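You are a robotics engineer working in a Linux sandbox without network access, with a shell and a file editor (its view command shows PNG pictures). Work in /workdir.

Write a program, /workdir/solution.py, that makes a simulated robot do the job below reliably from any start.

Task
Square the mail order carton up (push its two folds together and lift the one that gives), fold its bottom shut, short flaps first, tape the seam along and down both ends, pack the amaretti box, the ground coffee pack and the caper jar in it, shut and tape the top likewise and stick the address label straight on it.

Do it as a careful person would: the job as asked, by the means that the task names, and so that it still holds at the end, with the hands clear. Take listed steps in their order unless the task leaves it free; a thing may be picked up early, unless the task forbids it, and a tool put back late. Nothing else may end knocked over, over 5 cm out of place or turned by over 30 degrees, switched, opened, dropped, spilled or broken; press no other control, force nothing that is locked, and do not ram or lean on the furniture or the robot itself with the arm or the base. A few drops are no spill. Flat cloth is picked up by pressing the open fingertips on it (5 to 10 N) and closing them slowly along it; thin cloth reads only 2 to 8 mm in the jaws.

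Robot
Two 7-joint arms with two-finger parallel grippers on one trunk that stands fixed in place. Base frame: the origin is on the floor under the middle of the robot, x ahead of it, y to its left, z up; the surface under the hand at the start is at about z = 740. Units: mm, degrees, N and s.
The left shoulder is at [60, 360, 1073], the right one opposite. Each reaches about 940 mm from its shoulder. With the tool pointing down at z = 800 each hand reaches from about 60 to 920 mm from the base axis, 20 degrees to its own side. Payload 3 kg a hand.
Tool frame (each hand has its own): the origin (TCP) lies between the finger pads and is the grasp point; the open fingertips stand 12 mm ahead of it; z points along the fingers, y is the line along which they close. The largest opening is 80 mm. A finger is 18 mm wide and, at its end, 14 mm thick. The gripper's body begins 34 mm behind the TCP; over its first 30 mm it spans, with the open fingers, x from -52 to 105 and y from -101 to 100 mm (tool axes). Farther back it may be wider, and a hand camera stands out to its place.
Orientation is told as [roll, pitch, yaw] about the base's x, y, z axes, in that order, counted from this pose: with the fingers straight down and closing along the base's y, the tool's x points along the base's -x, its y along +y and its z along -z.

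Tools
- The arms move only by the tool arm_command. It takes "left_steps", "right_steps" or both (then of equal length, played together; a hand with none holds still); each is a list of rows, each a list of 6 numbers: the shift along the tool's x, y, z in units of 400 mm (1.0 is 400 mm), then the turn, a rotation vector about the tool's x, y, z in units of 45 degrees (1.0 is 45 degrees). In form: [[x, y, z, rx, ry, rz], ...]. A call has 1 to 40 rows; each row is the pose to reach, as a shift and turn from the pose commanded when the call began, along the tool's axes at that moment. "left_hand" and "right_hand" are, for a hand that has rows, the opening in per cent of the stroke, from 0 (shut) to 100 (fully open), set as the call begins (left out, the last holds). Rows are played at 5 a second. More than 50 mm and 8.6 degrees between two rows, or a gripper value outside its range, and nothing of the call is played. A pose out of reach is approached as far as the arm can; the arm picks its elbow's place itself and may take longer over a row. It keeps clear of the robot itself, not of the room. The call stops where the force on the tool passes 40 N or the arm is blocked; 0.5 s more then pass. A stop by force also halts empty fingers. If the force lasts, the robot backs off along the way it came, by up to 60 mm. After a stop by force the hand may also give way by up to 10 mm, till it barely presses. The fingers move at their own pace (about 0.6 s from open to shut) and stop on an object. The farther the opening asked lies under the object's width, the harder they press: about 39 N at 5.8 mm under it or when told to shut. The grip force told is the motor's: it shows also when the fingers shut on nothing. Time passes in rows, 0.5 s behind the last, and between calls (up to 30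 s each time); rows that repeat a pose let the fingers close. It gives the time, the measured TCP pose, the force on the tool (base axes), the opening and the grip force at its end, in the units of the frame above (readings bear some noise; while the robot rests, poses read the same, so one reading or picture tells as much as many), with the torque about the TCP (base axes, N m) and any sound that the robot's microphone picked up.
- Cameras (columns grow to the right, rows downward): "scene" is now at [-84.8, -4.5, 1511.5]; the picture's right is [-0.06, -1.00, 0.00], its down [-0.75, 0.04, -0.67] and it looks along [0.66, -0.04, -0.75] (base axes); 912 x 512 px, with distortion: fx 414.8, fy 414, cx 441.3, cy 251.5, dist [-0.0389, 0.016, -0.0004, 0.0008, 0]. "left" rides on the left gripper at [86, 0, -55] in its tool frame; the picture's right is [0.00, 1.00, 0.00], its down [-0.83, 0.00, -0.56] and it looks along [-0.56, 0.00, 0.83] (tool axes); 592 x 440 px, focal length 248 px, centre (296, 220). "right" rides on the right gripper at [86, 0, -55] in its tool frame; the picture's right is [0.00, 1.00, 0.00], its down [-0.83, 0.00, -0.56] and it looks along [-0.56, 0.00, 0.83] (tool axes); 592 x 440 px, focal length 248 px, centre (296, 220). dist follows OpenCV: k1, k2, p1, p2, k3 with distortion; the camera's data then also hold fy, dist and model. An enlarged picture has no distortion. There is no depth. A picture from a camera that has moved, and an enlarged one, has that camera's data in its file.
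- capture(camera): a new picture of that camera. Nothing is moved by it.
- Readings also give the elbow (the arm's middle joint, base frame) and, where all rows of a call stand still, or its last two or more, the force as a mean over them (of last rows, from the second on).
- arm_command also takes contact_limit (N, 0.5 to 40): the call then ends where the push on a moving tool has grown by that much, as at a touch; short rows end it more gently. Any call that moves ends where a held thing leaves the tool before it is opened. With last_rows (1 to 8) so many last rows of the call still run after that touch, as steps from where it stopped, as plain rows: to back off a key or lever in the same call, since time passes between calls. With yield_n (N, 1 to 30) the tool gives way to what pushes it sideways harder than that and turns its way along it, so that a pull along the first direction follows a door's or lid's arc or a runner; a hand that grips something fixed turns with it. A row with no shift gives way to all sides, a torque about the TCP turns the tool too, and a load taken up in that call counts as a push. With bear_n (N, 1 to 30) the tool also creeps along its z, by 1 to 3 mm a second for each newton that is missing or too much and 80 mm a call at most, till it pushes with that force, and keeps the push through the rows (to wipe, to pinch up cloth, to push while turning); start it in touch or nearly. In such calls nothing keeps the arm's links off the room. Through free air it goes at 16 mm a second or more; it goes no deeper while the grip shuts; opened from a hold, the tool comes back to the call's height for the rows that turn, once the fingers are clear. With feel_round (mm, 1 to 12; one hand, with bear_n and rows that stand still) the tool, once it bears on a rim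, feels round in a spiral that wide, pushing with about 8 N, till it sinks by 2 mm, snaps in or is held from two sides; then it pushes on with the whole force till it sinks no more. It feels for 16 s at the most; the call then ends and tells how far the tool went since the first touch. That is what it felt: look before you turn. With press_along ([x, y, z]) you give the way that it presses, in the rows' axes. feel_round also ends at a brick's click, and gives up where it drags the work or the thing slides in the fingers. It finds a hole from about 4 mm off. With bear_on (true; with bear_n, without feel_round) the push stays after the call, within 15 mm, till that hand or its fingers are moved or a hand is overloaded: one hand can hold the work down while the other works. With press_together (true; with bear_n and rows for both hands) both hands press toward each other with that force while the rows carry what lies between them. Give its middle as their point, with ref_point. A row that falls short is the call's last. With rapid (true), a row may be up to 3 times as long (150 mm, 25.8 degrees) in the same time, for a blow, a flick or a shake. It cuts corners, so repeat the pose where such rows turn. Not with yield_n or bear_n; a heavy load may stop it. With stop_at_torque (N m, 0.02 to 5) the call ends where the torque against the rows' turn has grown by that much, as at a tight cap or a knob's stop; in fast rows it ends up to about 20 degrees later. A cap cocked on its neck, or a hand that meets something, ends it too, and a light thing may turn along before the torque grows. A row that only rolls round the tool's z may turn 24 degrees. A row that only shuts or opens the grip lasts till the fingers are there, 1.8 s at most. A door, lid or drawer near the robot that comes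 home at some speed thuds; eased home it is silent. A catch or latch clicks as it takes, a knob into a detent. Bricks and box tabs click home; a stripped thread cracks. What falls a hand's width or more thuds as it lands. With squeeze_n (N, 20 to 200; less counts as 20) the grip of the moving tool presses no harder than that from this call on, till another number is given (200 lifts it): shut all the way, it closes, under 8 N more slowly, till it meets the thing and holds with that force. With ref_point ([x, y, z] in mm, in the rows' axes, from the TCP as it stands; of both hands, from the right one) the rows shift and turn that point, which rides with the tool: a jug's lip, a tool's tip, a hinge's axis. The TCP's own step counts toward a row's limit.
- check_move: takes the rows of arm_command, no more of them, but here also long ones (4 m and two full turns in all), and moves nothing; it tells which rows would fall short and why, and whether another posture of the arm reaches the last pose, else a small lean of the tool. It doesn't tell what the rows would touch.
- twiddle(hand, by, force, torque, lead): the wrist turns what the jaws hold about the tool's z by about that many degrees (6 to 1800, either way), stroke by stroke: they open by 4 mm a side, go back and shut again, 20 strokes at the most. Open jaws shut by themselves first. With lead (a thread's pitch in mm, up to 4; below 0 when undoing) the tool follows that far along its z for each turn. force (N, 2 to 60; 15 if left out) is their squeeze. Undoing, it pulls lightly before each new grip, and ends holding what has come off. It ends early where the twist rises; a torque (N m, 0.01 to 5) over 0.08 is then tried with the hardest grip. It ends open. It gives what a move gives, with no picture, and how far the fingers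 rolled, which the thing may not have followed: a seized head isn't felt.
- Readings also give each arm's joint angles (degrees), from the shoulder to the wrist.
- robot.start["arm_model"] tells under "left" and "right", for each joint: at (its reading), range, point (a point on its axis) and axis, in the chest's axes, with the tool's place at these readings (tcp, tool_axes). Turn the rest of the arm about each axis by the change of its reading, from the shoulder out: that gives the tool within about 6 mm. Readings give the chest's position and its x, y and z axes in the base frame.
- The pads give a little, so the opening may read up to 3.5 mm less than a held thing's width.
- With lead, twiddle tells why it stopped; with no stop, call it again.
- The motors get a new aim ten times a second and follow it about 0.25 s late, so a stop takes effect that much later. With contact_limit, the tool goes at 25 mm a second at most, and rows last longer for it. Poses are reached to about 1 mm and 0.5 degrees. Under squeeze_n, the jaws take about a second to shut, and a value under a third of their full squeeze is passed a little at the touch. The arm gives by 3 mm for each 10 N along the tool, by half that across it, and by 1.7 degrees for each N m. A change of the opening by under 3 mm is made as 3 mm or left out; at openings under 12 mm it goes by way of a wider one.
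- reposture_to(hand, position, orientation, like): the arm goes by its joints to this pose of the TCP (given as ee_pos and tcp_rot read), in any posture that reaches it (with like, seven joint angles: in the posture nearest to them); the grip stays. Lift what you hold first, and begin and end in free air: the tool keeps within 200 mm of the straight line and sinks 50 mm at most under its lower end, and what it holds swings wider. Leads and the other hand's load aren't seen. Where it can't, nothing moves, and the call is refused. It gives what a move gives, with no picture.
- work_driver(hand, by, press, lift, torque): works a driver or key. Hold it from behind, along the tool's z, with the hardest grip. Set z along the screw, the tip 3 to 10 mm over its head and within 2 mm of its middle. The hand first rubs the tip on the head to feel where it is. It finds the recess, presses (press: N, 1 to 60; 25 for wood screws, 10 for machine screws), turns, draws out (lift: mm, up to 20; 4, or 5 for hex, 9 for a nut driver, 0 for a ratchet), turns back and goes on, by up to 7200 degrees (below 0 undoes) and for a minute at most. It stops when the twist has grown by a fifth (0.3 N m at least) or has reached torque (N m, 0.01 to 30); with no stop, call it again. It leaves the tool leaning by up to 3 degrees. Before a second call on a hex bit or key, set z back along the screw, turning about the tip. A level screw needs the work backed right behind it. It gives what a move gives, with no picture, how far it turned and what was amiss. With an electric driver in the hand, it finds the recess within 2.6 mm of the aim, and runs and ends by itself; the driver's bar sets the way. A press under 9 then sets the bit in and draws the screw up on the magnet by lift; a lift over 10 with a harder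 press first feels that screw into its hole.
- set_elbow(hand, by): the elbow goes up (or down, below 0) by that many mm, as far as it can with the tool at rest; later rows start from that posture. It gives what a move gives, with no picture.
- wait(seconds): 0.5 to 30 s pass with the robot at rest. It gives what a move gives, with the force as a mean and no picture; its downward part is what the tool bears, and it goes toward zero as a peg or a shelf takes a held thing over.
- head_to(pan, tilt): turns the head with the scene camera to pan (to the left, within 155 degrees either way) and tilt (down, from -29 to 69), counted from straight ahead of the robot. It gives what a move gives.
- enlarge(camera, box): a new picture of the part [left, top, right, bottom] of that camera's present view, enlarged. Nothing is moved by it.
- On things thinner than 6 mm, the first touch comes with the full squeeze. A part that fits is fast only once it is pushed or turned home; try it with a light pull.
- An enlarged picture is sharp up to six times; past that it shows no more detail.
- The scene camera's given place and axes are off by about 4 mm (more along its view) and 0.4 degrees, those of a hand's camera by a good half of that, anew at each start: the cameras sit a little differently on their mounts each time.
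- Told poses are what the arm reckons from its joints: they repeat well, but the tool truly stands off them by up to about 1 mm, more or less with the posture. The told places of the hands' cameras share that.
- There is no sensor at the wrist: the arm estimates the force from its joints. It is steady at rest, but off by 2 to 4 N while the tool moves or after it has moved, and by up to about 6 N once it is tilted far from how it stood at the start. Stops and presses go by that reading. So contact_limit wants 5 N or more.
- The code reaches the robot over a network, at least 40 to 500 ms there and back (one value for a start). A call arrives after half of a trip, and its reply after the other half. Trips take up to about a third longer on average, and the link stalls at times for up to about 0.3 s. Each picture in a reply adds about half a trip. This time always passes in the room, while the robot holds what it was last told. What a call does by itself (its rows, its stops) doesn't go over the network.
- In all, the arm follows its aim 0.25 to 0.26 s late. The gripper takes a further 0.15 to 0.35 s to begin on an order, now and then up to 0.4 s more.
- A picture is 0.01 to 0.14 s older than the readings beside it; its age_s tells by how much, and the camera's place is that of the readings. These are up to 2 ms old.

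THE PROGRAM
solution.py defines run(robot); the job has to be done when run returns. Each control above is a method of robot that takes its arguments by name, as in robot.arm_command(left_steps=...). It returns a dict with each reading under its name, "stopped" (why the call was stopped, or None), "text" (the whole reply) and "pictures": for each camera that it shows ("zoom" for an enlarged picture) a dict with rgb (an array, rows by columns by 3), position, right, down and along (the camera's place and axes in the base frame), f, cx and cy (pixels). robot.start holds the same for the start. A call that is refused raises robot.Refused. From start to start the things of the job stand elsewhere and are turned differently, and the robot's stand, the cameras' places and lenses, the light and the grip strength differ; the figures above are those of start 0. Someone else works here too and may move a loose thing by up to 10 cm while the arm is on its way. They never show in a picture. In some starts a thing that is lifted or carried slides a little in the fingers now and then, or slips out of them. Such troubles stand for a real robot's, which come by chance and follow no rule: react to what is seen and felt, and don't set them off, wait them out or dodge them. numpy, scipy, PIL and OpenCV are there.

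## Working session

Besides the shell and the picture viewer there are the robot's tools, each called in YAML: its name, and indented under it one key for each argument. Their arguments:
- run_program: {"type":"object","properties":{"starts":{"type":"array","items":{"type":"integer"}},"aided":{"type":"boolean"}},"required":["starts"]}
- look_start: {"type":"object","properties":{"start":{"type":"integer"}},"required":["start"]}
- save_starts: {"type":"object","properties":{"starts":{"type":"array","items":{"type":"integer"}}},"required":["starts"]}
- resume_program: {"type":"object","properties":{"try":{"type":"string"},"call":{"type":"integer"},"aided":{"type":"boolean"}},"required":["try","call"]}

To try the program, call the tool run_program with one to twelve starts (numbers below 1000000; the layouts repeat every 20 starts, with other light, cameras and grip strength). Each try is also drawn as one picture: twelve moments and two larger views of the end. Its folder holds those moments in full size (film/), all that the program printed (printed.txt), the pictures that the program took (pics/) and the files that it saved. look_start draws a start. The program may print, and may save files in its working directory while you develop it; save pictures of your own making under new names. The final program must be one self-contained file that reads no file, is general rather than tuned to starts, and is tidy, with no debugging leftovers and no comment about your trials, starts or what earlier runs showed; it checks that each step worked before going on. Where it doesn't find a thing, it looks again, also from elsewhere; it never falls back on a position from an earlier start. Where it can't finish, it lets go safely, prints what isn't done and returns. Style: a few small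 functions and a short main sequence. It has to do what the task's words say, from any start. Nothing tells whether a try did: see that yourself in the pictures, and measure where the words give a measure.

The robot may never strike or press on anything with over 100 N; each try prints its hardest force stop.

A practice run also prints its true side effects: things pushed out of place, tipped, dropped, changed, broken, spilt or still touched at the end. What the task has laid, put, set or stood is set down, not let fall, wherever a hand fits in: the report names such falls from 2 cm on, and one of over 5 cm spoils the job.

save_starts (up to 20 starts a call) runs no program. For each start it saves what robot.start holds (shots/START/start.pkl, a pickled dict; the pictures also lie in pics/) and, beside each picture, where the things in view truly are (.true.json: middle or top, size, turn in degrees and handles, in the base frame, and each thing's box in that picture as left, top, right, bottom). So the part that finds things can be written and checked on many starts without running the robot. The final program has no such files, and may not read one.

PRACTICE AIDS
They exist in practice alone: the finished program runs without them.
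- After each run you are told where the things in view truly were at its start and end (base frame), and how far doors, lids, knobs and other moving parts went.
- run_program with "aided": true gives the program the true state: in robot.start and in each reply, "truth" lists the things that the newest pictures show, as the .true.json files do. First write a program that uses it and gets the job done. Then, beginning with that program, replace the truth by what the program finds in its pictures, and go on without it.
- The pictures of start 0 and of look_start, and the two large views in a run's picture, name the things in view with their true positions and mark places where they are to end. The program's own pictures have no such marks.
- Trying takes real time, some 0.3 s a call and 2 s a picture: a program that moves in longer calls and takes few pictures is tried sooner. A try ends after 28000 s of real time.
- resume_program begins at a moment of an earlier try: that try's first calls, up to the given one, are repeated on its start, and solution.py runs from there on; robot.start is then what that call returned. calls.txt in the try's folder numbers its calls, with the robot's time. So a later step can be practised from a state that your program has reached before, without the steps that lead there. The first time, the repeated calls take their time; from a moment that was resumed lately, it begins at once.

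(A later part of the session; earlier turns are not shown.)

```bash
cd /workdir && wc -l src/*.py && cat src/a_geometry.py src/b_vision.py
```

```text
  169 src/a_geometry.py
  187 src/b_vision.py
  132 src/c_motion.py
  217 src/d_plan.py
  689 src/e_steps.py
   28 src/f_main.py
 1422 total
"""Sets up a mail order carton, packs it, tapes it and labels it. Lengths are in mm, angles in degrees."""
from contextlib import contextmanager, suppress
from dataclasses import dataclass

import cv2
import numpy as np
from scipy.spatial.transform import Rotation

X, Y, Z = np.eye(3)
LEFT, RIGHT = "left", "right"
SIDE = {LEFT: 1, RIGHT: -1}
DOWN = np.diag([-1.0, 1.0, -1.0])  # tool axes with the fingers down, closing along y
TABLE = 740
TIP = 12  # from the TCP to the fingertips

# The carton: half its length and width between the creases, its walls' and flaps' height.
LENGTH, WIDTH, WALL, FLAP = 112, 76.5, 112, 75
GOODS = {  # colour, size, and the opening to ask for a grip that leaves no dent
    "amaretti box": ("red", (100, 52, 50), 47.5),
    "ground coffee pack": ("green", (90, 48, 45), 41),
    "caper jar": ("gold", (52, 52, 60), 34),
}


class Trouble(Exception):
    """A step did not go as it should."""


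class OutOfReach(Trouble):
    """An arm fell short of its aim."""


def require(condition, complaint):
    if not condition:
        raise Trouble(complaint)


# ---------------------------------------------------------------- geometry

def sin(angle):
    return np.sin(np.radians(angle))


def cos(angle):
    return np.cos(np.radians(angle))


def wrap(angle, period=360, around=0):
    return (angle - around + period / 2) % period - period / 2 + around


def turn(axis, angle):
    return Rotation.from_rotvec(np.multiply(axis, angle), degrees=True).as_matrix()


def rotvec(matrix):
    return Rotation.from_matrix(matrix).as_rotvec(degrees=True)


def distance(a, b):
    return np.linalg.norm(np.subtract(a, b), axis=-1)


@dataclass(frozen=True)
class Place:
    """A point of the table and a heading; its own coordinates are along, across (to the left) and up."""
    x: float
    y: float
    yaw: float = 0.0

    @property
    def xy(self):
        return np.array([self.x, self.y])

    @property
    def axes(self):
        c, s = cos(self.yaw), sin(self.yaw)
        return np.array([[c, -s, 0], [s, c, 0], [0, 0, 1]])

    def world(self, points):
        return np.asarray(points) @ self.axes.T + (self.x, self.y, TABLE)

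    def local(self, points):
        return (np.asarray(points) - (self.x, self.y, TABLE)) @ self.axes

    def moved(self, along=0, across=0, yaw=0):
        return Place(*self.world((along, across, 0))[:2], self.yaw + yaw)

    def pose(self, along, across, up, yaw=0, roll=0, pitch=0):
        """The tool pose here: fingers down, turned by yaw, then leaned about this place's own axes."""
        return self.world((along, across, up)), self.axes @ turn(Y, pitch) @ turn(X, roll) @ turn(Z, yaw) @ DOWN


def between(a, b, count):
    return [Place(*values) for values in np.linspace((a.x, a.y, a.yaw), (b.x, b.y, b.yaw), count)]


def offset(pose, shift=(0, 0, 0), tool=(0, 0, 0)):
    """The pose shifted along the base's axes and along its own."""
    return pose[0] + shift + pose[1] @ tool, pose[1]


def block(along, across, up):
    """The points of a lattice; with two values each, the corners of a block."""
    return np.array([(a, b, c) for a in along for b in across for c in up], float)


def disc(radius, up, along=0, across=0):
    return np.array([(along + radius * cos(a), across + radius * sin(a), z) for a in range(0, 360, 15) for z in up])


def patch(along, across):
    """Points spread over a rectangle."""
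    return block(*(np.linspace(a, b, int((b - a) / 12) + 2) for a, b in (along, across)), [0])


def gap(points, place, along, across):
    """How far the nearest of the points lies outside a rectangle of that place (below 0: inside)."""
    low, high = np.transpose([along, across])
    out = np.abs(place.local(points)[:, :2] - (low + high) / 2) - (high - low) / 2
    return (np.linalg.norm(np.maximum(out, 0), axis=1) + np.minimum(out.max(axis=1), 0)).min()


# ---------------------------------------------------------------- shapes, each a list of convex parts

def carton_shape(shear, short=0, long=0, upright=False):
    """The standing carton, its upper flaps folded in by these angles; upright: on its shut bottom."""
    base, lower = (2, 90) if upright else (FLAP, 0)
    slant = np.array([cos(shear), sin(shear), 0])
    parts = []
    for side in (1, -1):
        end = side * LENGTH * X, (WIDTH - 1) * slant, side * np.cross(slant, Z), short, 4
        flank = side * WIDTH * slant, (LENGTH - 1) * X, side * Y, long, 0
        for middle, half, out, upper, sunk in (end, flank):
            corners = middle + block((-1, 1), (-1.7, 1.7), [0]) @ (half, out, Z)
            sheets = [(base, WALL * Z)] + [(level, FLAP * (way * cos(fold) * Z - sin(fold) * out))
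                                           for level, way, fold in ((base + sunk, -1, lower), (base + WALL - sunk, 1, upper))]
            parts += [np.r_[corners, corners + extent] + level * Z for level, extent in sheets]
    return parts


def lying_shape(shear):
    """The carton on its front wall; the bottom flaps point across, the left fold lies ahead."""
    rest = np.array([0, -FLAP - WALL / 2, WIDTH * sin(shear) + 3.5])
    return [part @ turn(X, 90) + rest for part in carton_shape(shear)]


def middle_height(tip):
    """Of the carton with its bottom shut, tipped so far from bottom up."""
    return 94.7 * abs(cos(tip)) + 114 * abs(sin(tip))


def tipped_shape(tip):
    tip = 90 * round(tip / 90)
    return [(part - middle_height(0) * Z) @ turn(Y, -tip) + middle_height(tip) * Z for part in carton_shape(90, 90, 90)]


def good_shape(name):
    length, width, height = GOODS[name][1]
    if name == "caper jar":
        return [disc(19.5, (height - 9, height))]  # its lid
    return [block((-length / 2, length / 2), (-width / 2, width / 2), (0, height))]


def label_shape(up):
    return [block((-57, 57), (-38, 38), [up])]


GUN_SHAPE = [disc(35, [56], 36.5, 10), block((-153, -22), (-27.5, -7.5), (9, 37))]  # its red hub and handle


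# ---------------------------------------------------------------- vision

# A colour is a list of blocks in log(red/green), log(blue/green), log(brightness) and the first two's sum,
# each counted from the table's grey.
ANY = (-9, 9)
CARD, TAPE = ((0.08, 0.3), (-0.52, -0.15), ANY, (-9, 0.015)), ((0.27, 0.7), (-9, -0.52), ANY, ANY)
COLOURS = {
    "card": [CARD],
    "tape": [TAPE],
    "carton": [CARD, TAPE],
    "red": [((0.9, 9), ANY, ANY, ANY), ((0.55, 9), (-0.45, 9), ANY, ANY), ((0.2, 9), (-0.07, 9), (0, 9), ANY)],
    "green": [((-9, -0.13), (-0.6, 0.1), ANY, ANY)],
    "gold": [((0.08, 0.36), (-9, -0.52), ANY, ANY)],
    "white": [((-0.12, 0.12), (-0.2, 0.15), (0.72, 9), ANY)],
    "table": [((-0.08, 0.08), (-0.1, 0.1), (-0.7, 0.6), ANY)],
}
FINGER_ROW = 280  # in a hand's picture, the fingers show below this row


class Picture:
    """A camera's picture with its colour cast taken out."""

    def __init__(self, data, on_hand):
        self.origin = np.array(data["position"], float)
        self.axes = np.array([data["right"], data["down"], data["along"]], float)
        self.lens = np.array([[data["f"], 0, data["cx"]], [0, data.get("fy") or data["f"], data["cy"]], [0, 0, 1]])
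        rgb = np.ascontiguousarray(data["rgb"][:, :, :3])
        if data.get("dist") is not None:
            rgb = cv2.undistort(rgb, self.lens, np.array(data["dist"], float))
        red, green, blue = np.moveaxis(np.log(cv2.GaussianBlur(rgb.astype(np.float32), (0, 0), 0.8) + 4), 2, 0)
        tones = np.dstack([red - green, blue - green, green, red + blue - 2 * green])
        samples = tones[::4, ::4].reshape(-1, 4)
        samples = samples[(samples[:, 2] > 3.3) & (samples[:, 2] < 4.8)]
        grey = np.array([0.05, -0.05, 4.2, 0])
        for radius in (0.2, 0.12, 0.08, 0.05):
            near = samples[distance(samples[:, :2], grey[:2]) < radius]
            grey = np.median(near, axis=0) if len(near) else grey
        self.tones = tones - grey
        self.open = np.ones(green.shape, bool)
        self.open[FINGER_ROW:] = not on_hand
        self.print_size = 7 if on_hand else 3

    def mask(self, colour):
        return np.any([cv2.inRange(self.tones, *np.transpose(ranges).astype(float)) for ranges in COLOURS[colour]], axis=0)

    def carton_mask(self, filled):
        """Card and tape; filled: with the goods or the label that they enclose."""
        mask = self.mask("carton").astype(np.uint8)
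        outlines = cv2.findContours(cv2.medianBlur(mask, 3), cv2.RETR_EXTERNAL, cv2.CHAIN_APPROX_SIMPLE)[0]
        return (cv2.drawContours(mask, outlines, -1, 1, cv2.FILLED) if filled else mask) > 0

    def pixels(self, points):
        seen = (points - self.origin) @ self.axes.T @ self.lens.T
        return seen[:, :2] / np.maximum(seen[:, 2:], 20)

    def tones_at(self, points):
        return cv2.remap(self.tones, self.pixels(points).astype(np.float32)[None], None, cv2.INTER_NEAREST)[0]

    def shows(self, colour, points):
        """Tells for each of these points whether the picture has the colour there."""
        pixels = self.pixels(points).astype(np.float32)[None]
        return cv2.remap(self.mask(colour).astype(np.uint8), pixels, None, cv2.INTER_NEAREST)[0] > 0

    def points(self, pixels, up):
        """Where these pixels lie, if that is so high over the table."""
        rays = np.c_[pixels, np.ones(len(pixels))] @ np.linalg.inv(self.lens).T @ self.axes
        return self.origin + rays * ((TABLE + up - self.origin[2]) / np.minimum(rays[:, 2:], -0.05))

    def draw(self, parts, place):
        canvas = np.zeros(self.open.shape, np.uint8)
        for part in parts:
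            corners = np.round(self.pixels(place.world(part)) * 16).astype(np.int32)
            cv2.fillConvexPoly(canvas, cv2.convexHull(corners), 1, shift=4)
        return canvas

    def blobs(self, colour):
        """The convex outlines of the patches of a colour, largest first. Pale print counts with a patch."""
        mask = self.mask(colour).astype(np.uint8)
        if colour in ("red", "green"):
            reach = np.ones((self.print_size,) * 2)
            mask |= cv2.dilate(cv2.medianBlur(mask, 3), reach) & (self.tones[:, :, 2] > 0.6) & ~self.mask("card")
            mask = cv2.morphologyEx(mask, cv2.MORPH_CLOSE, reach)
        mask = cv2.medianBlur(mask, 3)
        outlines = cv2.findContours(mask, cv2.RETR_EXTERNAL, cv2.CHAIN_APPROX_NONE)[0]
        return sorted((cv2.convexHull(o)[:, 0] for o in outlines if len(o) > 12), key=cv2.contourArea, reverse=True)

    def footprint(self, outline, up):
        """The place, length and width of the least rectangle round an outline at that height."""
        (x, y), (length, width), yaw = cv2.minAreaRect(self.points(outline, up)[:, :2].astype(np.float32))
        if width > length:
            length, width, yaw = width, length, yaw + 90
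        return Place(x, y, wrap(yaw, 180)), length, width

    def filled(self, outlines):
        canvas = np.zeros(self.open.shape, np.uint8)
        for outline in outlines:
            cv2.fillConvexPoly(canvas, outline, 1)
        return canvas > 0

    def fit(self, mask, shape, place, angles=(), step=8.0):
        """Shifts, turns and folds shape(*angles) till it covers the mask best. Gives place, angles and the match."""
        gain = cv2.GaussianBlur(np.where(mask, 1, -1).astype(np.float32), (0, 0), 1.5) * self.open

        def drawn(values):
            return self.draw(shape(*values[3:]), Place(*values[:3]))

        def score(values):
            return gain[drawn(values) > 0].sum()

        values = np.array([place.x, place.y, place.yaw, *angles], float)
        best = score(values)
        moves = np.diag([1, 1] + [0.6] * (len(values) - 2))
        while step > 0.2:
            before = best
            for move in (*moves, *-moves):
                while (trial := score(values + step * move)) > best:
                    values, best = values + step * move, trial
            step = step if best > before else step / 2
        inside = drawn(values)
        near = (cv2.dilate(inside, np.ones((15, 15))) > 0) & self.open
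        match = (mask & (inside > 0))[near].sum() / max((mask | (inside > 0))[near].sum(), 1)
        return Place(*values[:3]), values[3:], match


def find_block(picture, colour, parts, wanted):
    """The place of a one-coloured convex thing, among the patches that wanted(place) accepts; or None."""
    found = []
    low, high = parts[0].min(axis=0), parts[0].max(axis=0)
    for outline in picture.blobs(colour):
        place, length, width = picture.footprint(outline, (low[2] + high[2]) / 2)
        if wanted(place) and 0.7 < length / (high - low)[0] < 1.9 and 0.7 < width / (high - low)[1] < 2.6:
            mask = picture.filled([outline])
            found += [picture.fit(mask, lambda: parts, place.moved(yaw=yaw)) for yaw in (0, 60, -60)]
    place, _, match = max(found, key=lambda fit: fit[2], default=(None, None, 0))
    return Place(place.x, place.y, wrap(place.yaw, 180)) if match > 0.72 else None


def find_good(picture, name, wanted):
    return find_block(picture, GOODS[name][0], good_shape(name), wanted)


def find_label(picture, wanted, up=75):
    return find_block(picture, "white", label_shape(up), wanted)


def find_gun(picture, wanted):
    found = []
    outlines = [o for o in picture.blobs("red") if wanted(picture.footprint(o, 30)[0])]
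    for outline in outlines:
        hub, length, width = picture.footprint(outline, 56)
        if 42 < width and length < 95:
            for yaw in range(-180, 180, 30):
                guess = Place(hub.x, hub.y, yaw).moved(-37, -10)
                found.append(picture.fit(picture.filled(outlines), lambda: GUN_SHAPE, guess))
    place, _, match = max(found, key=lambda fit: fit[2], default=(None, None, 0))
    return Place(place.x, place.y, wrap(place.yaw)) if match > 0.72 else None


def find_flat_carton(picture, wanted):
    for outline in picture.blobs("card"):
        place, length, width = picture.footprint(outline, 8)
        if wanted(place) and abs(length - 375) < 50 and abs(width - 262) < 50:
            place = Place(place.x, place.y, wrap(place.yaw, 180, 80))
            place, _, match = picture.fit(picture.mask("card"), lambda: lying_shape(2), place)
            if match > 0.8:
                return place
    return None


def find_table(picture):
    """The x of the table's front edge, the y of its left one, and points along the foot of the leaflet behind."""
    xs, ys = np.arange(200, 1200, 4), np.arange(-700, 700, 4)
    pixels = picture.pixels(block(xs, ys, [TABLE])).astype(np.float32).reshape(len(xs), len(ys), 2)

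    def plan(colour):
        mask = cv2.remap(picture.mask(colour).astype(np.uint8), pixels, None, cv2.INTER_NEAREST)
        return cv2.morphologyEx(mask, cv2.MORPH_OPEN, np.ones((5, 5)))

    _, patches, sizes, _ = cv2.connectedComponentsWithStats(plan("table"))
    top = patches == 1 + sizes[1:, cv2.CC_STAT_AREA].argmax()
    front = np.percentile(xs[top[:, top.any(axis=0)].argmax(axis=0)], 20) + 10
    left = np.median(ys[::-1][top[abs(xs - front - 200) < 150, ::-1].argmax(axis=1)]) - 10
    paper = plan("white") * (xs > front + 340)[:, None]
    paper[-1] = 1
    return front, left, np.c_[xs[paper.argmax(axis=0)], ys, np.full(len(ys), TABLE)][(ys < 0)][::4]
```

```bash
cd /workdir && cat src/c_motion.py src/d_plan.py
```

```text
# ---------------------------------------------------------------- motion

HOME = {LEFT: (np.array([450, 420, 1100]), DOWN), RIGHT: (np.array([450, -560, 1100]), DOWN)}
EASY_POSTURE = [0, -20, 0, 135, 0, 65, 10]  # joint angles with the elbow up
MID_YAW = {LEFT: -65, RIGHT: 55}  # the middle of each wrist's range


def coordinates(hand, pose):
    """A pose as position, lean and yaw; going straight between these keeps the wrist in its range."""
    position, axes = pose
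    hinge = np.cross(-Z, axes[:, 2])
    lean = hinge / max(np.linalg.norm(hinge), 1e-9) * np.degrees(np.arccos(np.clip(-axes[2, 2], -1, 1)))
    return np.r_[position, lean, wrap(rotvec(turn(lean, -1) @ axes @ DOWN)[2], 360, MID_YAW[hand])]


class Robot:
    """The robot's controls, in terms of tool poses (position, axes) in the base frame."""

    def __init__(self, controls):
        self.controls, self.state = controls, controls.start
        self.aim = {hand: self.pose(hand) for hand in SIDE}
        self.camera_error = {hand: np.zeros(3) for hand in SIDE}  # in tool axes

    def call(self, control, **arguments):
        try:
            self.state = {**self.state, **getattr(self.controls, control)(**arguments)}
        except self.controls.Refused as refusal:
            raise Trouble(f"{control} was refused: {refusal}") from refusal

    def read(self, hand, reading):
        return np.array(self.state[f"{hand}_{reading}"], float)

    def pose(self, hand):
        turned = Rotation.from_euler("xyz", self.read(hand, "tcp_rot"), degrees=True).as_matrix()
        return self.read(hand, "ee_pos"), turned @ DOWN

    def force(self, hand):
        self.call("wait", seconds=0.5)
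        return self.read(hand, "ft_force")

    def holds(self, hand):
        return self.read(hand, "finger_force") > 2 and self.read(hand, "opening") > 15

    def picture(self, camera):
        picture = Picture(self.controls.capture(camera=camera)["pictures"][camera], camera in SIDE)
        if camera in SIDE:
            picture.origin -= self.aim[camera][1] @ self.camera_error[camera]
        return picture

    def steps(self, hand, poses):
        position, axes = self.aim[hand]
        return {hand + "_steps": [np.r_[(p - position) @ axes / 400, rotvec(axes.T @ a) / 45].tolist() for p, a in poses]}

    def reaches(self, hand, *poses):
        return "fall short" not in self.controls.check_move(**self.steps(hand, poses))["text"]

    def play(self, paths, step=45, grip=None, **options):
        """Takes the hands through their poses together, in rows of that step. Tells if a touch ended it."""
        legs = np.array([[coordinates(hand, pose) for pose in (self.aim[hand], *path)] for hand, path in paths.items()])
        rows = []
        for start, end in zip(legs.swapaxes(0, 1), legs.swapaxes(0, 1)[1:]):
            swing = distance(start[:, 3:6], end[:, 3:6]) + abs(start[:, 6] - end[:, 6])
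            count = max(distance(start[:, :3], end[:, :3]).max() / step, swing.max() / np.clip(step / 2, 3, 8), 0.5)
            rows += list(np.linspace(start, end, int(np.ceil(count)) + 1)[1:])
        if grip is not None:
            options.update({hand + "_hand": min(grip / 0.8, 100) for hand in paths})
        for first in range(0, len(rows), 40):
            for index, hand in enumerate(paths):
                poses = [(row[index, :3], turn(row[index, 3:6], 1) @ turn(Z, row[index, 6]) @ DOWN)
                         for row in rows[first:first + 40]]
                options.update(self.steps(hand, poses))
                self.aim[hand] = poses[-1]
            self.call("arm_command", **options)
            short = max(self.settle(hand) for hand in paths)
            if self.state["stopped"]:
                require("contact_limit" in options, f"the arm was stopped: {self.state['stopped']}")
                return True
            if short > 15 and "bear_n" not in options:
                raise OutOfReach("a pose is out of reach")
        return False

    def settle(self, hand):
        """Takes the reached pose for the aim where the arm fell short of it, and tells by how much."""
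        position, axes = self.pose(hand)
        shift, swing = distance(position, self.aim[hand][0]), np.linalg.norm(rotvec(axes.T @ self.aim[hand][1]))
        force, torque = (np.linalg.norm(self.read(hand, "ft_" + load)) for load in ("force", "torque"))
        if self.state["stopped"] or shift > 2.5 + 0.35 * force or swing > 2 + 2 * torque:
            self.aim[hand] = position, axes
            return shift + swing
        return 0

    def move(self, hand, *poses, **options):
        return self.play({hand: poses}, **options)

    def shift(self, hand, by, **options):
        return self.move(hand, offset(self.aim[hand], by), **options)

    def both(self, pose_of, *waypoints, **options):
        return self.play({hand: [pose_of(hand, *point) for point in waypoints] for hand in SIDE}, **options)

    def grip(self, opening, *hands, **options):
        """Sets the opening and tells the narrowest one reached."""
        self.play({hand: [self.aim[hand]] * 8 for hand in hands}, grip=opening, **options)
        return min(self.read(hand, "opening") for hand in hands)

    def rest(self, *hands):
        """Lifts the hands and takes them aside. An arm that falls short, or ends twisted, goes by its joints."""
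        lifted = {hand: offset(self.aim[hand], max(0, 1060 - self.aim[hand][0][2]) * Z) for hand in hands}
        with suppress(OutOfReach):
            self.play({hand: [lifted[hand], HOME[hand]] for hand in hands})
        for hand in hands:
            if distance(self.aim[hand][0], HOME[hand][0]) > 10 or max(abs(self.read(hand, "joint angles")[[2, 4]])) > 30:
                self.call("reposture_to", hand=hand, position=HOME[hand][0].tolist(), orientation=[0, 0, 0], like=EASY_POSTURE)
                self.aim[hand] = self.pose(hand)

    def let_go(self):
        """Opens both hands a little, draws them back along their fingers and takes them aside."""
        for hand in SIDE:
            with suppress(Trouble):
                self.grip(self.read(hand, "opening") + 12, hand)
                self.move(hand, offset(self.aim[hand], 15 * Z, -45 * Z), step=10)
        for hand in SIDE:
            with suppress(Trouble):
                self.rest(hand)


def from_side(place, hand, along, out, up, lean):
    """The pose with the fingertips that far out on the hand's own side, spread lengthwise, leaning in from there."""
    side = SIDE[hand]
    return offset(place.pose(along, side * out, up, yaw=-90 * side, roll=-lean * side), tool=-TIP * Z)


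# ---------------------------------------------------------------- where things are, and where to work

SHOULDER = {LEFT: (60, 360), RIGHT: (60, -360)}
REACH = 775  # from the shoulder, with the fingers down
CARRY = 230  # the TCP's height over the table with goods in the hand


@dataclass
class Bench:
    """What is known of the table and the things on it."""
    front: float
    left: float
    leaflet: np.ndarray
    carton: Place
    gun: Place
    label: Place
    goods: dict
    spot: Place = None  # where the carton is closed
    dropped_gun: Place = None  # where the gun slipped out of the hand
    upright: bool = False  # its bottom is no longer up

    @property
    def rim(self):
        """The height of the upper flaps' creases."""
        return WALL if self.upright else FLAP + WALL

    def feeder_points(self):
        return self.label.world(np.r_[patch((-42, 85), (-60, 60)), patch((-57, -42), (-38, 38))])

    def gun_points(self):
        parts = disc(54, [0], 36, 10), patch((-153, -22), (-28, -6)), patch((90, 153), (-62, -15))
        return self.gun.world(np.concatenate(parts))

    def low_points(self, without):
        """The feeder and the other goods."""
        others = [good_points(name, place) for name, place in self.goods.items() if name != without]
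        return np.concatenate([self.feeder_points(), *others])


def good_points(name, place):
    length, width, _ = GOODS[name][1]
    if name == "caper jar":
        return place.world(disc(width / 2, [0]))
    return place.world(patch((-length / 2, length / 2), (-width / 2, width / 2)))


def spare_reach(hand, place, along=0, across=0):
    return REACH - distance(place.world((along, across, 0))[:2], SHOULDER[hand])


def within_reach(hand, place, up):
    """The place itself, or the nearest one that the hand can get over at that height."""
    way, limit = place.xy - SHOULDER[hand], np.sqrt((REACH - 56) ** 2 - (up - 100) ** 2) + 75
    return Place(*(SHOULDER[hand] + way * min(1, limit / np.linalg.norm(way))), place.yaw)


def search(finder, what, robot, hand, near, up):
    """Finds a thing with a hand's camera: from over where it should be, then from round about."""
    for along, across in ((0, 0), (-90, 0), (0, 110), (0, -110), (60, 0)):
        with suppress(OutOfReach):
            robot.move(hand, within_reach(hand, near.moved(along, across), up).pose(0, 0, up))
            if (found := finder(robot.picture(hand))) is not None:
                return found
    raise Trouble(f"the {what} is not to be seen")


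def within(place, radius):
    return lambda other: distance(other.xy, place.xy) < radius


def sight_flat_carton(robot, near, yaw=0):
    def finder(picture):
        return find_flat_carton(picture, within(near, 200))
    return search(finder, "flat carton", robot, RIGHT, Place(near.x, near.y, yaw).moved(-10), 370)


def calibrate(robot, near):
    """Sights the flat carton from opposite sides: half the difference is the error of the right hand's camera."""
    first = sight_flat_carton(robot, near)
    second = sight_flat_carton(robot, first, yaw=180)
    error = np.r_[first.xy - second.xy, 0] / 2
    require(np.linalg.norm(error) < 10, "the flat carton has been moved")
    robot.camera_error[RIGHT] += error @ DOWN
    return Place(*(first.xy - error[:2]), first.yaw)


def sight_shape(robot, bench, shape, guesses, up):
    """Fits shape(*angles) to the carton from that high over it. Keeps its place and gives the angles."""
    def finder(picture):
        fits = [picture.fit(picture.carton_mask(bench.upright), shape, bench.carton, angles, step=16) for angles in guesses]
        place, fitted, match = max(fits, key=lambda fit: fit[2])
        return (place, fitted) if match > 0.76 else None
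    bench.carton, fitted = search(finder, "carton", robot, RIGHT, Place(bench.carton.x - 20, bench.carton.y), up)
    return fitted


def sight_carton(robot, bench, shear=90, short=0, long=0):
    """Measures the standing carton, starting from these angles of its walls and upper flaps."""
    def shape(*angles):
        return carton_shape(*angles, bench.upright)
    return sight_shape(robot, bench, shape, [(shear, short, long)], bench.rim + 285)


def survey(robot):
    """Looks the table over with the head's camera, whose aim is checked by a hand's."""
    for pan, tilt in ((-10, 48), (-20, 42), (5, 42)):
        robot.rest(LEFT, RIGHT)
        robot.call("head_to", pan=pan, tilt=tilt)
        picture = robot.picture("scene")
        front, left, _ = find_table(picture)

        def on_table(place):
            return front < place.x < front + 620 and -1000 < place.y < left

        rough = find_flat_carton(picture, on_table)
        if rough is None:
            continue
        carton = calibrate(robot, rough)
        rays = [place.world(8 * Z) - picture.origin for place in (rough, carton)]
        error = np.cross(*rays) / np.prod(np.linalg.norm(rays, axis=1))
        picture.axes = picture.axes @ Rotation.from_rotvec(error).as_matrix().T
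        goods = {name: find_good(picture, name, lambda place: on_table(place) and place.y > carton.y) for name in GOODS}
        gun = find_gun(picture, lambda place: on_table(place) and place.y < carton.y)
        label = find_label(picture, on_table)
        if None not in (gun, label, *goods.values()):
            return Bench(*find_table(picture), carton, gun, label, goods)
    raise Trouble("not all the things of the job are to be seen")


def askew(spot):
    """The spot turned as far as the arms allow: the tape gun needs that at the near end while the bottom is up."""
    return Place(spot.x, spot.y, min(24, 25 + (spot.x + spot.y - 350) / 15, 25 - (spot.x - 550) / 6))


def choose_spot(bench):
    """A place for the carton with room round it, that both arms and the tape gun can work."""
    feeder, gun = bench.feeder_points(), bench.gun_points()

    def merit(spot):
        wrist = distance(askew(spot).world((-390, -195, 0))[:2], SHOULDER[RIGHT])  # as it tapes the near end
        room = min(spare_reach(LEFT, spot, 53, 15), spare_reach(LEFT, spot, 0, -43), (wrist - 210) / 3,
                   max(spare_reach(LEFT, spot, 189) + 60, spare_reach(RIGHT, askew(spot), 189) + 35),
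                   spot.x - bench.front - 90,
                   gap(bench.leaflet, spot, (-165, 165), (-120, 120)),
                   gap(feeder, spot, (-115, 115), (-215, 215)), gap(feeder, spot, (0, 190), (-40, 40)),
                   gap(gun, spot, (-100, 100), (-190, 190)))
        return min(room, 12) - 0.04 * distance(spot.xy, (555, -170))

    places = (Place(x, y) for x in range(480, 660, 5) for y in range(-260, -40, 5))
    return max((place.moved(yaw=min(15, askew(place).yaw)) for place in places), key=merit)


def opening_zones(start, flat):
    """The rectangles that the flat carton slides through, and that the hands need at its folds."""
    slide = [(place, (-188, 188), (-134, 134)) for place in between(start, flat, 5)[1:]]
    hands = [(flat, sorted((side * 185, side * out)), (-half, half))
             for side in (1, -1) for out, half in ((245, 103), (322, 15))]
    return slide + hands


def choose_flat_place(bench, tolerance):
    """Where the flat carton has room to be opened and stood up; its own place if that is nearly as good."""
    start = bench.carton
    fixed = np.concatenate([bench.feeder_points(), bench.gun_points(), bench.leaflet])

    def merit(flat):
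        room = min(spare_reach(LEFT, flat, 205) + 20, spare_reach(LEFT, flat) + 75, spare_reach(LEFT, flat, 0, 111) + 20,
                   flat.x - bench.front - 80, flat.x - 505, 3 * (35 - abs(flat.yaw - 87)))
        if room > -10:
            room = min(room, *(gap(fixed, *zone) for zone in opening_zones(start, flat)))
        return min(room, 25) - 0.01 * distance(flat.xy, (570, -215)) - 0.1 * abs(flat.yaw - 90)

    places = (Place(x, y, yaw) for x in range(510, 680, 15) for y in range(-345, -60, 15) for yaw in range(60, 116, 5))
    best = max(places, key=merit)
    return start if merit(start) > min(merit(best) - tolerance, 10) else best


def grasp_room(bench, name, grasp, boxed):
    """The room for a hand at this grasp; boxed: with the open carton at its spot."""
    half = GOODS[name][1][1] / 2 + 33
    room = gap(bench.low_points(name), grasp, (-9, 9), (-half, half))
    if boxed:
        carton = bench.spot.world(patch((-118, 118), (-143, 143)))
        room = min(room, gap(carton, grasp, (-20, 20), (-101, 101)), gap(carton, grasp, (-110, 54), (-16, 16)))
    return room


def choose_grasp(bench, name, hand, boxed=False):
    """The best place for the hand over one of the goods, and the room it has."""
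    place, is_round, boxed = bench.goods[name], name == "caper jar", boxed or bench.upright
    yaws = [yaw for yaw in place.yaw + np.arange(-360, 361, 15 if is_round else 180) if -200 < SIDE[hand] * yaw < 45]
    shifts = [0] if boxed or is_round else range(-36, 37, 6)
    best = max((Place(*place.moved(shift).xy, yaw) for shift in shifts for yaw in yaws),
               key=lambda grasp: min(grasp_room(bench, name, grasp, boxed), 15)
               - 0.15 * distance(grasp.xy, place.xy) - 0.01 * abs(SIDE[hand] * grasp.yaw + 45))
    return best, grasp_room(bench, name, best, boxed)


def choose_hand(place):
    return LEFT if spare_reach(LEFT, place) > min(spare_reach(RIGHT, place), -5) else RIGHT


def choose_parking(bench, name, hand, zones):
    """A free place for one of the goods, out of these zones."""
    others = bench.low_points(name)

    def merit(place):
        own = good_points(name, place)
        room = min(spare_reach(LEFT, place) - 40, spare_reach(hand, place) + 15,
                   place.x - bench.front - 60, bench.left - place.y - 60,
                   grasp_room(bench, name, place, True), gap(others, place, (-70, 70), (-70, 70)),
                   gap(bench.leaflet, place, (-130, 130), (-130, 130)), *(gap(own, *zone) for zone in zones))
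        return min(room, 25) - 0.02 * distance(place.xy, bench.goods[name].xy)

    return max((Place(x, y, yaw) for x in range(400, 800, 30) for y in range(40, 420, 30) for yaw in (0, -90)), key=merit)
```

```bash
cd /workdir && sed -n 1,350p src/e_steps.py
```

```text
# ---------------------------------------------------------------- the goods

def sight_good(robot, bench, name, hand):
    def finder(picture):
        return find_good(picture, name, within(bench.goods[name], 260))
    bench.goods[name] = search(finder, name, robot, hand, Place(*bench.goods[name].xy, -20 * SIDE[hand]), CARRY + 20)


def pick_good(robot, bench, name, hand):
    """Takes one of the goods by its top. Gives the grasp and the TCP's height in it."""
    _, width, height = GOODS[name][1]
    grasp, _ = choose_grasp(bench, name, hand)
    robot.move(hand, within_reach(hand, grasp, CARRY).pose(0, 0, CARRY), grasp.pose(0, 0, height + 80), grip=width + 16)
    seen = find_good(robot.picture(hand), name, within(bench.goods[name], 20))
    require(seen is not None, f"the {name} has been moved")
    bench.goods[name] = seen
    grasp, _ = choose_grasp(bench, name, hand)
    over_feeder = gap(bench.feeder_points(), grasp, (-20, 20), (-101, 101)) < 8
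    up = max(height + TIP - 16, 46 * over_feeder)
    robot.move(hand, grasp.pose(0, 0, height + 45))
    require(not robot.move(hand, grasp.pose(0, 0, up), step=5, contact_limit=10), f"something is in the way of the {name}")
    robot.grip(GOODS[name][2], hand, squeeze_n=20)
    require(robot.holds(hand), f"the fingers missed the {name}")
    return grasp, up


def set_down(robot, hand, place, up):
    robot.move(hand, place.pose(0, 0, up + 15), step=30)
    robot.move(hand, place.pose(0, 0, up), step=4, contact_limit=8)
    robot.grip(robot.read(hand, "opening") + 12, hand)
    robot.shift(hand, 70 * Z, step=12)


@contextmanager
def carrying(robot, bench, name, hand, high):
    """Lifts one of the goods that high. After a trouble it is put back, or looked for under the hand if it slipped out."""
    grasp, up = pick_good(robot, bench, name, hand)
    lifted = within_reach(hand, grasp, high).pose(0, 0, high)
    try:
        robot.move(hand, grasp.pose(0, 0, up + 30), step=10)
        robot.move(hand, lifted, step=30)
        yield grasp, up
    except Trouble:
        if robot.holds(hand):
            robot.move(hand, offset(robot.aim[hand], (TABLE + high - robot.aim[hand][0][2]) * Z), lifted, step=20)
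            set_down(robot, hand, grasp, up)
        else:
            bench.goods[name] = Place(*robot.aim[hand][0][:2])
        raise


def park_good(robot, bench, name, zones):
    hand, high = choose_hand(bench.goods[name]), CARRY if bench.upright else 140
    sight_good(robot, bench, name, hand)
    place = choose_parking(bench, name, hand, zones)
    with carrying(robot, bench, name, hand, high) as (grasp, up):
        there = Place(place.x, place.y, SIDE[hand] * place.yaw).moved(-grasp.local(bench.goods[name].world(0 * Z))[0])
        robot.move(hand, within_reach(hand, there, high).pose(0, 0, high), step=30)
        set_down(robot, hand, there, up)
    bench.goods[name] = Place(place.x, place.y, wrap(place.yaw, 180))
    robot.rest(hand)


def make_room(robot, bench):
    """Puts aside those goods that the carton would meet, and slides the flat carton to where it can be opened."""
    def in_the_way(name):
        points = good_points(name, bench.goods[name])
        room = choose_grasp(bench, name, LEFT, boxed=True)[1], spare_reach(LEFT, bench.goods[name])
        return min(*room, *(gap(points, *zone) for zone in zones)) < 6

    bench.spot = choose_spot(bench)
    unmoved = list(GOODS)
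    for tolerance in range(1, 12):
        bench.carton = sight_flat_carton(robot, bench.carton)
        flat = choose_flat_place(bench, tolerance)
        zones = opening_zones(bench.carton, flat) + [(bench.carton, (-188, 188), (-134, 134))]
        zones += [(place, (-190, 190), (-125, 125)) for place in between(flat, Place(*bench.spot.xy, 90), 4)]
        if waiting := list(filter(in_the_way, unmoved)):
            name = max(waiting, key=lambda name: choose_grasp(bench, name, LEFT)[1])
            robot.rest(RIGHT)
            attempt(park_good, robot, bench, name, zones)
            unmoved.remove(name)
        elif flat == bench.carton:
            return
        else:
            slide_flat_carton(robot, bench.carton, flat.moved(yaw=0.15 * (flat.yaw - bench.carton.yaw)))
            bench.carton = flat
    raise Trouble("the flat carton won't slide")


# ---------------------------------------------------------------- setting the carton up

def slide_flat_carton(robot, start, end):
    """Presses on the carton and moves it in small loops, in which it follows the fingers' turn."""
    robot.move(RIGHT, start.pose(-20, 0, 150), start.pose(-20, 0, 40), grip=78)
    robot.move(RIGHT, start.pose(-20, 0, 10), step=3, contact_limit=6)
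    up = robot.aim[RIGHT][0][2] - TABLE
    loops = [place.pose(-20 + 8 * sin(45 * k), 8 - 8 * cos(45 * k), up) for k, place in enumerate(between(start, end, 33))]
    robot.move(RIGHT, *loops[:1] * 5, *loops, step=20, bear_n=10)
    robot.shift(RIGHT, 80 * Z, step=20)


def sight_lying_carton(robot, bench):
    """Tells how far the carton's walls are up."""
    return sight_shape(robot, bench, lying_shape, ([2], [20], [35]), 360)[0]


def push_folds_together(robot, bench):
    """Pushes the two folds together and lifts the right one, till the walls stand."""
    catch = 6.3  # the height at which the right fingertips' edge gets between the two layers

    def at_fold(hand, out, angle, up=0):
        if hand == LEFT:
            lean = np.interp(angle, (35, 50), (10, 24))
            return from_side(frame, hand, 0, out, 0.7 + 9 * sin(lean) + up, lean)
        return from_side(frame, hand, 0, out - 152 * (cos(2) - cos(angle)), catch + 152 * (sin(angle) - sin(2)) + up, 10)

    for _ in range(6):
        bench.carton = sight_flat_carton(robot, bench.carton)
        frame = bench.carton.moved(yaw=-90)
        robot.both(at_fold, (204, 2, 300), (204, 2, 75), grip=60)
        robot.both(at_fold, (204, 2, 18), step=12)
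        robot.both(at_fold, (204, 2), (190, 2), (190, 9), (184, 9), step=2.5)
        robot.both(at_fold, (184, 12), (186, 16), (190, 25), (192, 35), step=6)
        push = (robot.force(LEFT) - robot.read(RIGHT, "ft_force")) @ frame.axes[:, 1] / 2
        if 3 < push < 17:
            break
        robot.both(at_fold, (190, 20), (190, 4), (204, 4), step=6)
        robot.both(at_fold, (215, 4, 300))
        robot.rest(LEFT)
        catch += 0.9 if push > 9 else -0.9
    else:
        raise Trouble("the carton's fold does not give")
    robot.both(at_fold, *[(192, angle) for angle in range(38, 83, 4)], step=11)
    robot.shift(RIGHT, frame.axes @ (0, -12, 12), step=4)
    robot.shift(RIGHT, frame.axes @ (0, -80, 30), step=8)
    robot.shift(LEFT, frame.axes @ (0, 20, 100), step=20)
    robot.rest(LEFT)


def open_carton(robot, bench):
    if sight_lying_carton(robot, bench) < 18:
        push_folds_together(robot, bench)
    require(sight_lying_carton(robot, bench) > 18, "the carton fell flat again")


def stand_carton_up(robot, bench):
    """Lifts the carton by its upper bottom flap and stands it at the spot, bottom up."""
    shear = sight_lying_carton(robot, bench)
    lying, standing = bench.carton, Place(*bench.spot.xy, 90)
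    up = 2 * WIDTH * sin(shear) + 6
    robot.rest(RIGHT)

    def pinch(place, across, up, lean):
        return place.pose(-5, across, up, yaw=180, roll=-lean)

    robot.move(LEFT, pinch(lying, 140, 260, 25), pinch(lying, 171, up + 54, 55), grip=48)
    robot.move(LEFT, pinch(lying, 159, up + 9, 55), pinch(lying, 117, up, 55), step=12)
    require(robot.grip(0, LEFT, squeeze_n=200) > 1, "the fingers missed the flap")
    back = -WIDTH * sin(shear)
    over = within_reach(LEFT, lying, 268)
    robot.move(LEFT, pinch(lying, 111, up + 74, 45), pinch(over, 0, 268, 0), pinch(standing, back, 268, 0), step=12)
    robot.move(LEFT, pinch(standing, back, 249, 0), step=4)
    robot.grip(30, LEFT)
    robot.shift(LEFT, 60 * Z, step=15)
    robot.rest(LEFT)
    bench.carton = standing
    sight_carton(robot, bench, 28)


def square_carton(robot, bench):
    """Shears the carton past square by its short flaps and back, so that it stays square."""
    start, _, _ = sight_carton(robot, bench, 28)
    first = bench.carton
    inset = 15 * cos(start)  # towards the blunt corners, where a finger has room
    aside = np.clip(19 - 41 * sin(start) / cos(start), 3, 9)  # sets the inner fingers midway between the flaps

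    def pinch(hand, shear, up, aside=0):
        place = Place(first.x, first.y, first.yaw - (shear - start) / 7)
        flap = place.moved(SIDE[hand] * (LENGTH - 1), 0, shear + 180)
        return flap.pose(SIDE[hand] * inset, SIDE[hand] * aside, up)

    robot.both(pinch, (start, 320, aside), grip=24)
    robot.both(pinch, (start, 285, aside), step=20)
    require(not robot.both(pinch, (start, 243, aside), step=5, contact_limit=8), "a finger met the edge of a flap")
    robot.both(pinch, (start, 243), grip=0)
    require(robot.grip(0, LEFT, RIGHT, squeeze_n=200) > 1, "the fingers missed a short flap")
    robot.both(pinch, *[(shear, 255) for shear in (*np.linspace(start, 140, 20), *np.linspace(135, 90, 9))], step=10)
    robot.both(pinch, (90, 245), step=4)
    robot.grip(30, LEFT, RIGHT)
    robot.both(pinch, (90, 320), step=20)
    robot.rest(LEFT)
    bench.carton = first.moved(yaw=(start - 90) / 7)
    require(sight_carton(robot, bench)[0] > 76, "the carton did not stay square")


def turn_carton_to_spot(robot, bench):
    """Takes the carton by its near long flap and sets it on the spot, its seam pointing at the robot."""
    shear, _, _ = sight_carton(robot, bench)
    robot.rest(RIGHT)
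    spring_back = WIDTH * (cos(80) - cos(shear))  # of its walls, once it hangs
    spot = askew(bench.spot)
    there = spot.moved(spring_back, yaw=2 - 2 * left_hands_end(spot))  # folding the short flaps turns it back

    def pinch(place, up):
        return place.pose(WIDTH * cos(shear), WIDTH * sin(shear), up, yaw=180)

    robot.move(LEFT, pinch(bench.carton, 320), grip=30)
    robot.move(LEFT, pinch(bench.carton, 245), step=10)
    require(robot.grip(0, LEFT) > 1, "the fingers missed the long flap")
    robot.move(LEFT, pinch(bench.carton, 263), pinch(there, 263), step=8)
    robot.move(LEFT, pinch(there, 247), step=4)
    robot.grip(30, LEFT)
    robot.shift(LEFT, 60 * Z, step=15)
    robot.rest(LEFT)
    bench.carton = spot
    sight_carton(robot, bench, 80)
    require(distance(bench.carton.xy, spot.xy) < 15 and abs(bench.carton.yaw - there.yaw) < 6, "the carton is off its spot")


# ---------------------------------------------------------------- flaps

def left_hands_end(box):
    """1 if the left hand reaches the carton's far end, else -1."""
    return 1 if spare_reach(LEFT, box, 189) > -55 else -1


def stroke_short_flaps(robot, bench, deep):
    """Each hand's inner finger strokes one short flap in; deep: far enough for it to stay below level."""
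    box = bench.carton

    def stroke(hand, end, up, out=3):
        return from_side(box, hand, left_hands_end(box) * SIDE[hand] * (end + 54), out, bench.rim - 4 + up, 18)

    robot.both(stroke, (100, 130, 120), (130, 105), grip=80)
    robot.both(stroke, (130, 42), step=20)
    inside = [(68, -3), (72, -28), (80, -37), (92, -37)] if deep else [(64, -12)]
    robot.both(stroke, (90, 46), (70, 31), (62, 10), *inside, step=6)
    robot.both(stroke, *[(70, -33), (66, -18)] * deep, (64, 30), step=8)
    robot.both(stroke, (90, 110), (90, 130, 150), step=25)


def on_long_flap(box, hand, rim, fold):
    """The pose that holds that side's long flap folded in so far, pushing from outside."""
    radius, clear = np.clip(56 - fold / 4, 45, 56), 2 + 9 * abs(cos(40 + fold))
    out, up = WIDTH - radius * sin(fold) + clear * cos(fold), radius * cos(fold) + clear * sin(fold)
    return from_side(box, hand, 0, out, rim + up, 40)


def release_long_flaps(robot, bench):
    box, rim = bench.carton, bench.rim
    robot.both(lambda hand, fold: on_long_flap(box, hand, rim, fold), *[(fold,) for fold in range(80, 19, -10)], step=12)
    robot.both(lambda hand: from_side(box, hand, 0, 130, rim + 120, 40), (), step=20)
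    robot.rest(LEFT)
    require(sight_carton(robot, bench, short=90, long=40)[2] > 25, "the long flaps sprang back")


def fold_short_bottom_flaps(robot, bench):
    sight_carton(robot, bench, 80)
    stroke_short_flaps(robot, bench, deep=True)
    robot.rest(LEFT)
    shear, short, _ = sight_carton(robot, bench, short=95)
    require(short > 75 and abs(shear - 90) < 7, "the short flaps did not stay down")


def fold_long_bottom_flaps(robot, bench):
    sight_carton(robot, bench, short=95)
    box, rim = bench.carton, bench.rim
    robot.both(lambda hand: from_side(box, hand, 0, 140, rim + 130, 40), (), grip=80)
    robot.both(lambda hand: from_side(box, hand, 0, 100, rim + 58, 40), (), step=25)
    robot.both(lambda hand, fold: on_long_flap(box, hand, rim, fold), *[(fold,) for fold in range(0, 93, 4)], step=6)
    release_long_flaps(robot, bench)


def splay_top(robot, bench):
    """Creases the long top flaps outward, so that a hand can reach into the carton."""
    sight_carton(robot, bench)
    box = bench.carton

    def inside(hand, out, up):
        return from_side(box, hand, 0, out, WALL + up, 25)

    def arc(angle):
        clear = 2 + 9 * abs(cos(angle - 25))
        return WIDTH + 58 * sin(angle) - clear * cos(angle), 58 * cos(angle) + clear * sin(angle)

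    robot.both(inside, (170, 150), grip=40)
    robot.both(inside, (130, 130), (52, 100), step=25)
    robot.both(inside, (52, 58), *map(arc, range(0, 106, 5)), step=7)
    robot.both(inside, *map(arc, range(100, 39, -10)), (120, 130), step=15)
    robot.rest(LEFT)
    require(sight_carton(robot, bench, long=-52)[2] < -35, "the long flaps sprang back")


def fold_top(robot, bench):
    """The left hand's body keeps the short flaps down till the first long flap covers them."""
    sight_carton(robot, bench, long=-52)
    box = bench.carton
    stroke_short_flaps(robot, bench, deep=False)

    def push(hand, *folds):
        robot.move(hand, *[on_long_flap(box, hand, WALL, fold) for fold in folds], step=6)

    def get_under(hand):
        robot.move(hand, from_side(box, hand, 0, 190, 220, 40), from_side(box, hand, 0, 175, 130, 40), step=20, grip=80)

    robot.move(LEFT, box.pose(0, 35, 220, yaw=-90), grip=0)
    robot.move(LEFT, box.pose(0, 35, 130, yaw=-90), step=15)
    robot.move(LEFT, box.pose(0, 35, 74, yaw=-90), step=4)
    get_under(RIGHT)
    push(RIGHT, *range(-70, 41, 5))
    robot.move(LEFT, box.pose(0, 45, 100, yaw=-90), box.pose(0, 55, 220, yaw=-90), step=10)
    push(RIGHT, *range(45, 96, 5))
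    get_under(LEFT)
    push(LEFT, *range(-70, 96, 5))
    release_long_flaps(robot, bench)


# ---------------------------------------------------------------- tape

GUN_GRIP = (-40, -16, 29)  # where the handle is held, in the lying gun's coordinates
ROLLER = (181, 34, 0)  # from the roller's axis to there: along the handle, and towards the roll
HANDLE_END = (294, 34, 0)


def propped(pose):
    """The pose pitched so that the handle's end lies against the hand, and the gun can't swing in the fingers."""
    return pose[0], pose[1] @ turn(Y, -18)


def handy(gun):
    """The gun's place, or the nearest one at which the hand reaches the front of its handle."""
    way = gun.world(GUN_GRIP)[:2] - SHOULDER[RIGHT]
    return Place(*(gun.xy - way * max(0, 1 - 830 / np.linalg.norm(way))), gun.yaw)


def sight_gun(robot, near):
    return search(lambda picture: find_gun(picture, within(near, 350)), "tape gun", robot, RIGHT, near.moved(-40), 280)


def grasp_gun(robot, place):
    grasp = propped(place.pose(*GUN_GRIP))
    robot.move(RIGHT, offset(grasp, 180 * Z), offset(grasp, 60 * Z), grip=52)
    require(not robot.move(RIGHT, grasp, step=5, contact_limit=12), "something is in the way of the tape gun")
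    require(abs(robot.grip(0, RIGHT, squeeze_n=200) - 22) < 4, "the fingers missed the tape gun's handle")


def release_gun(robot):
```

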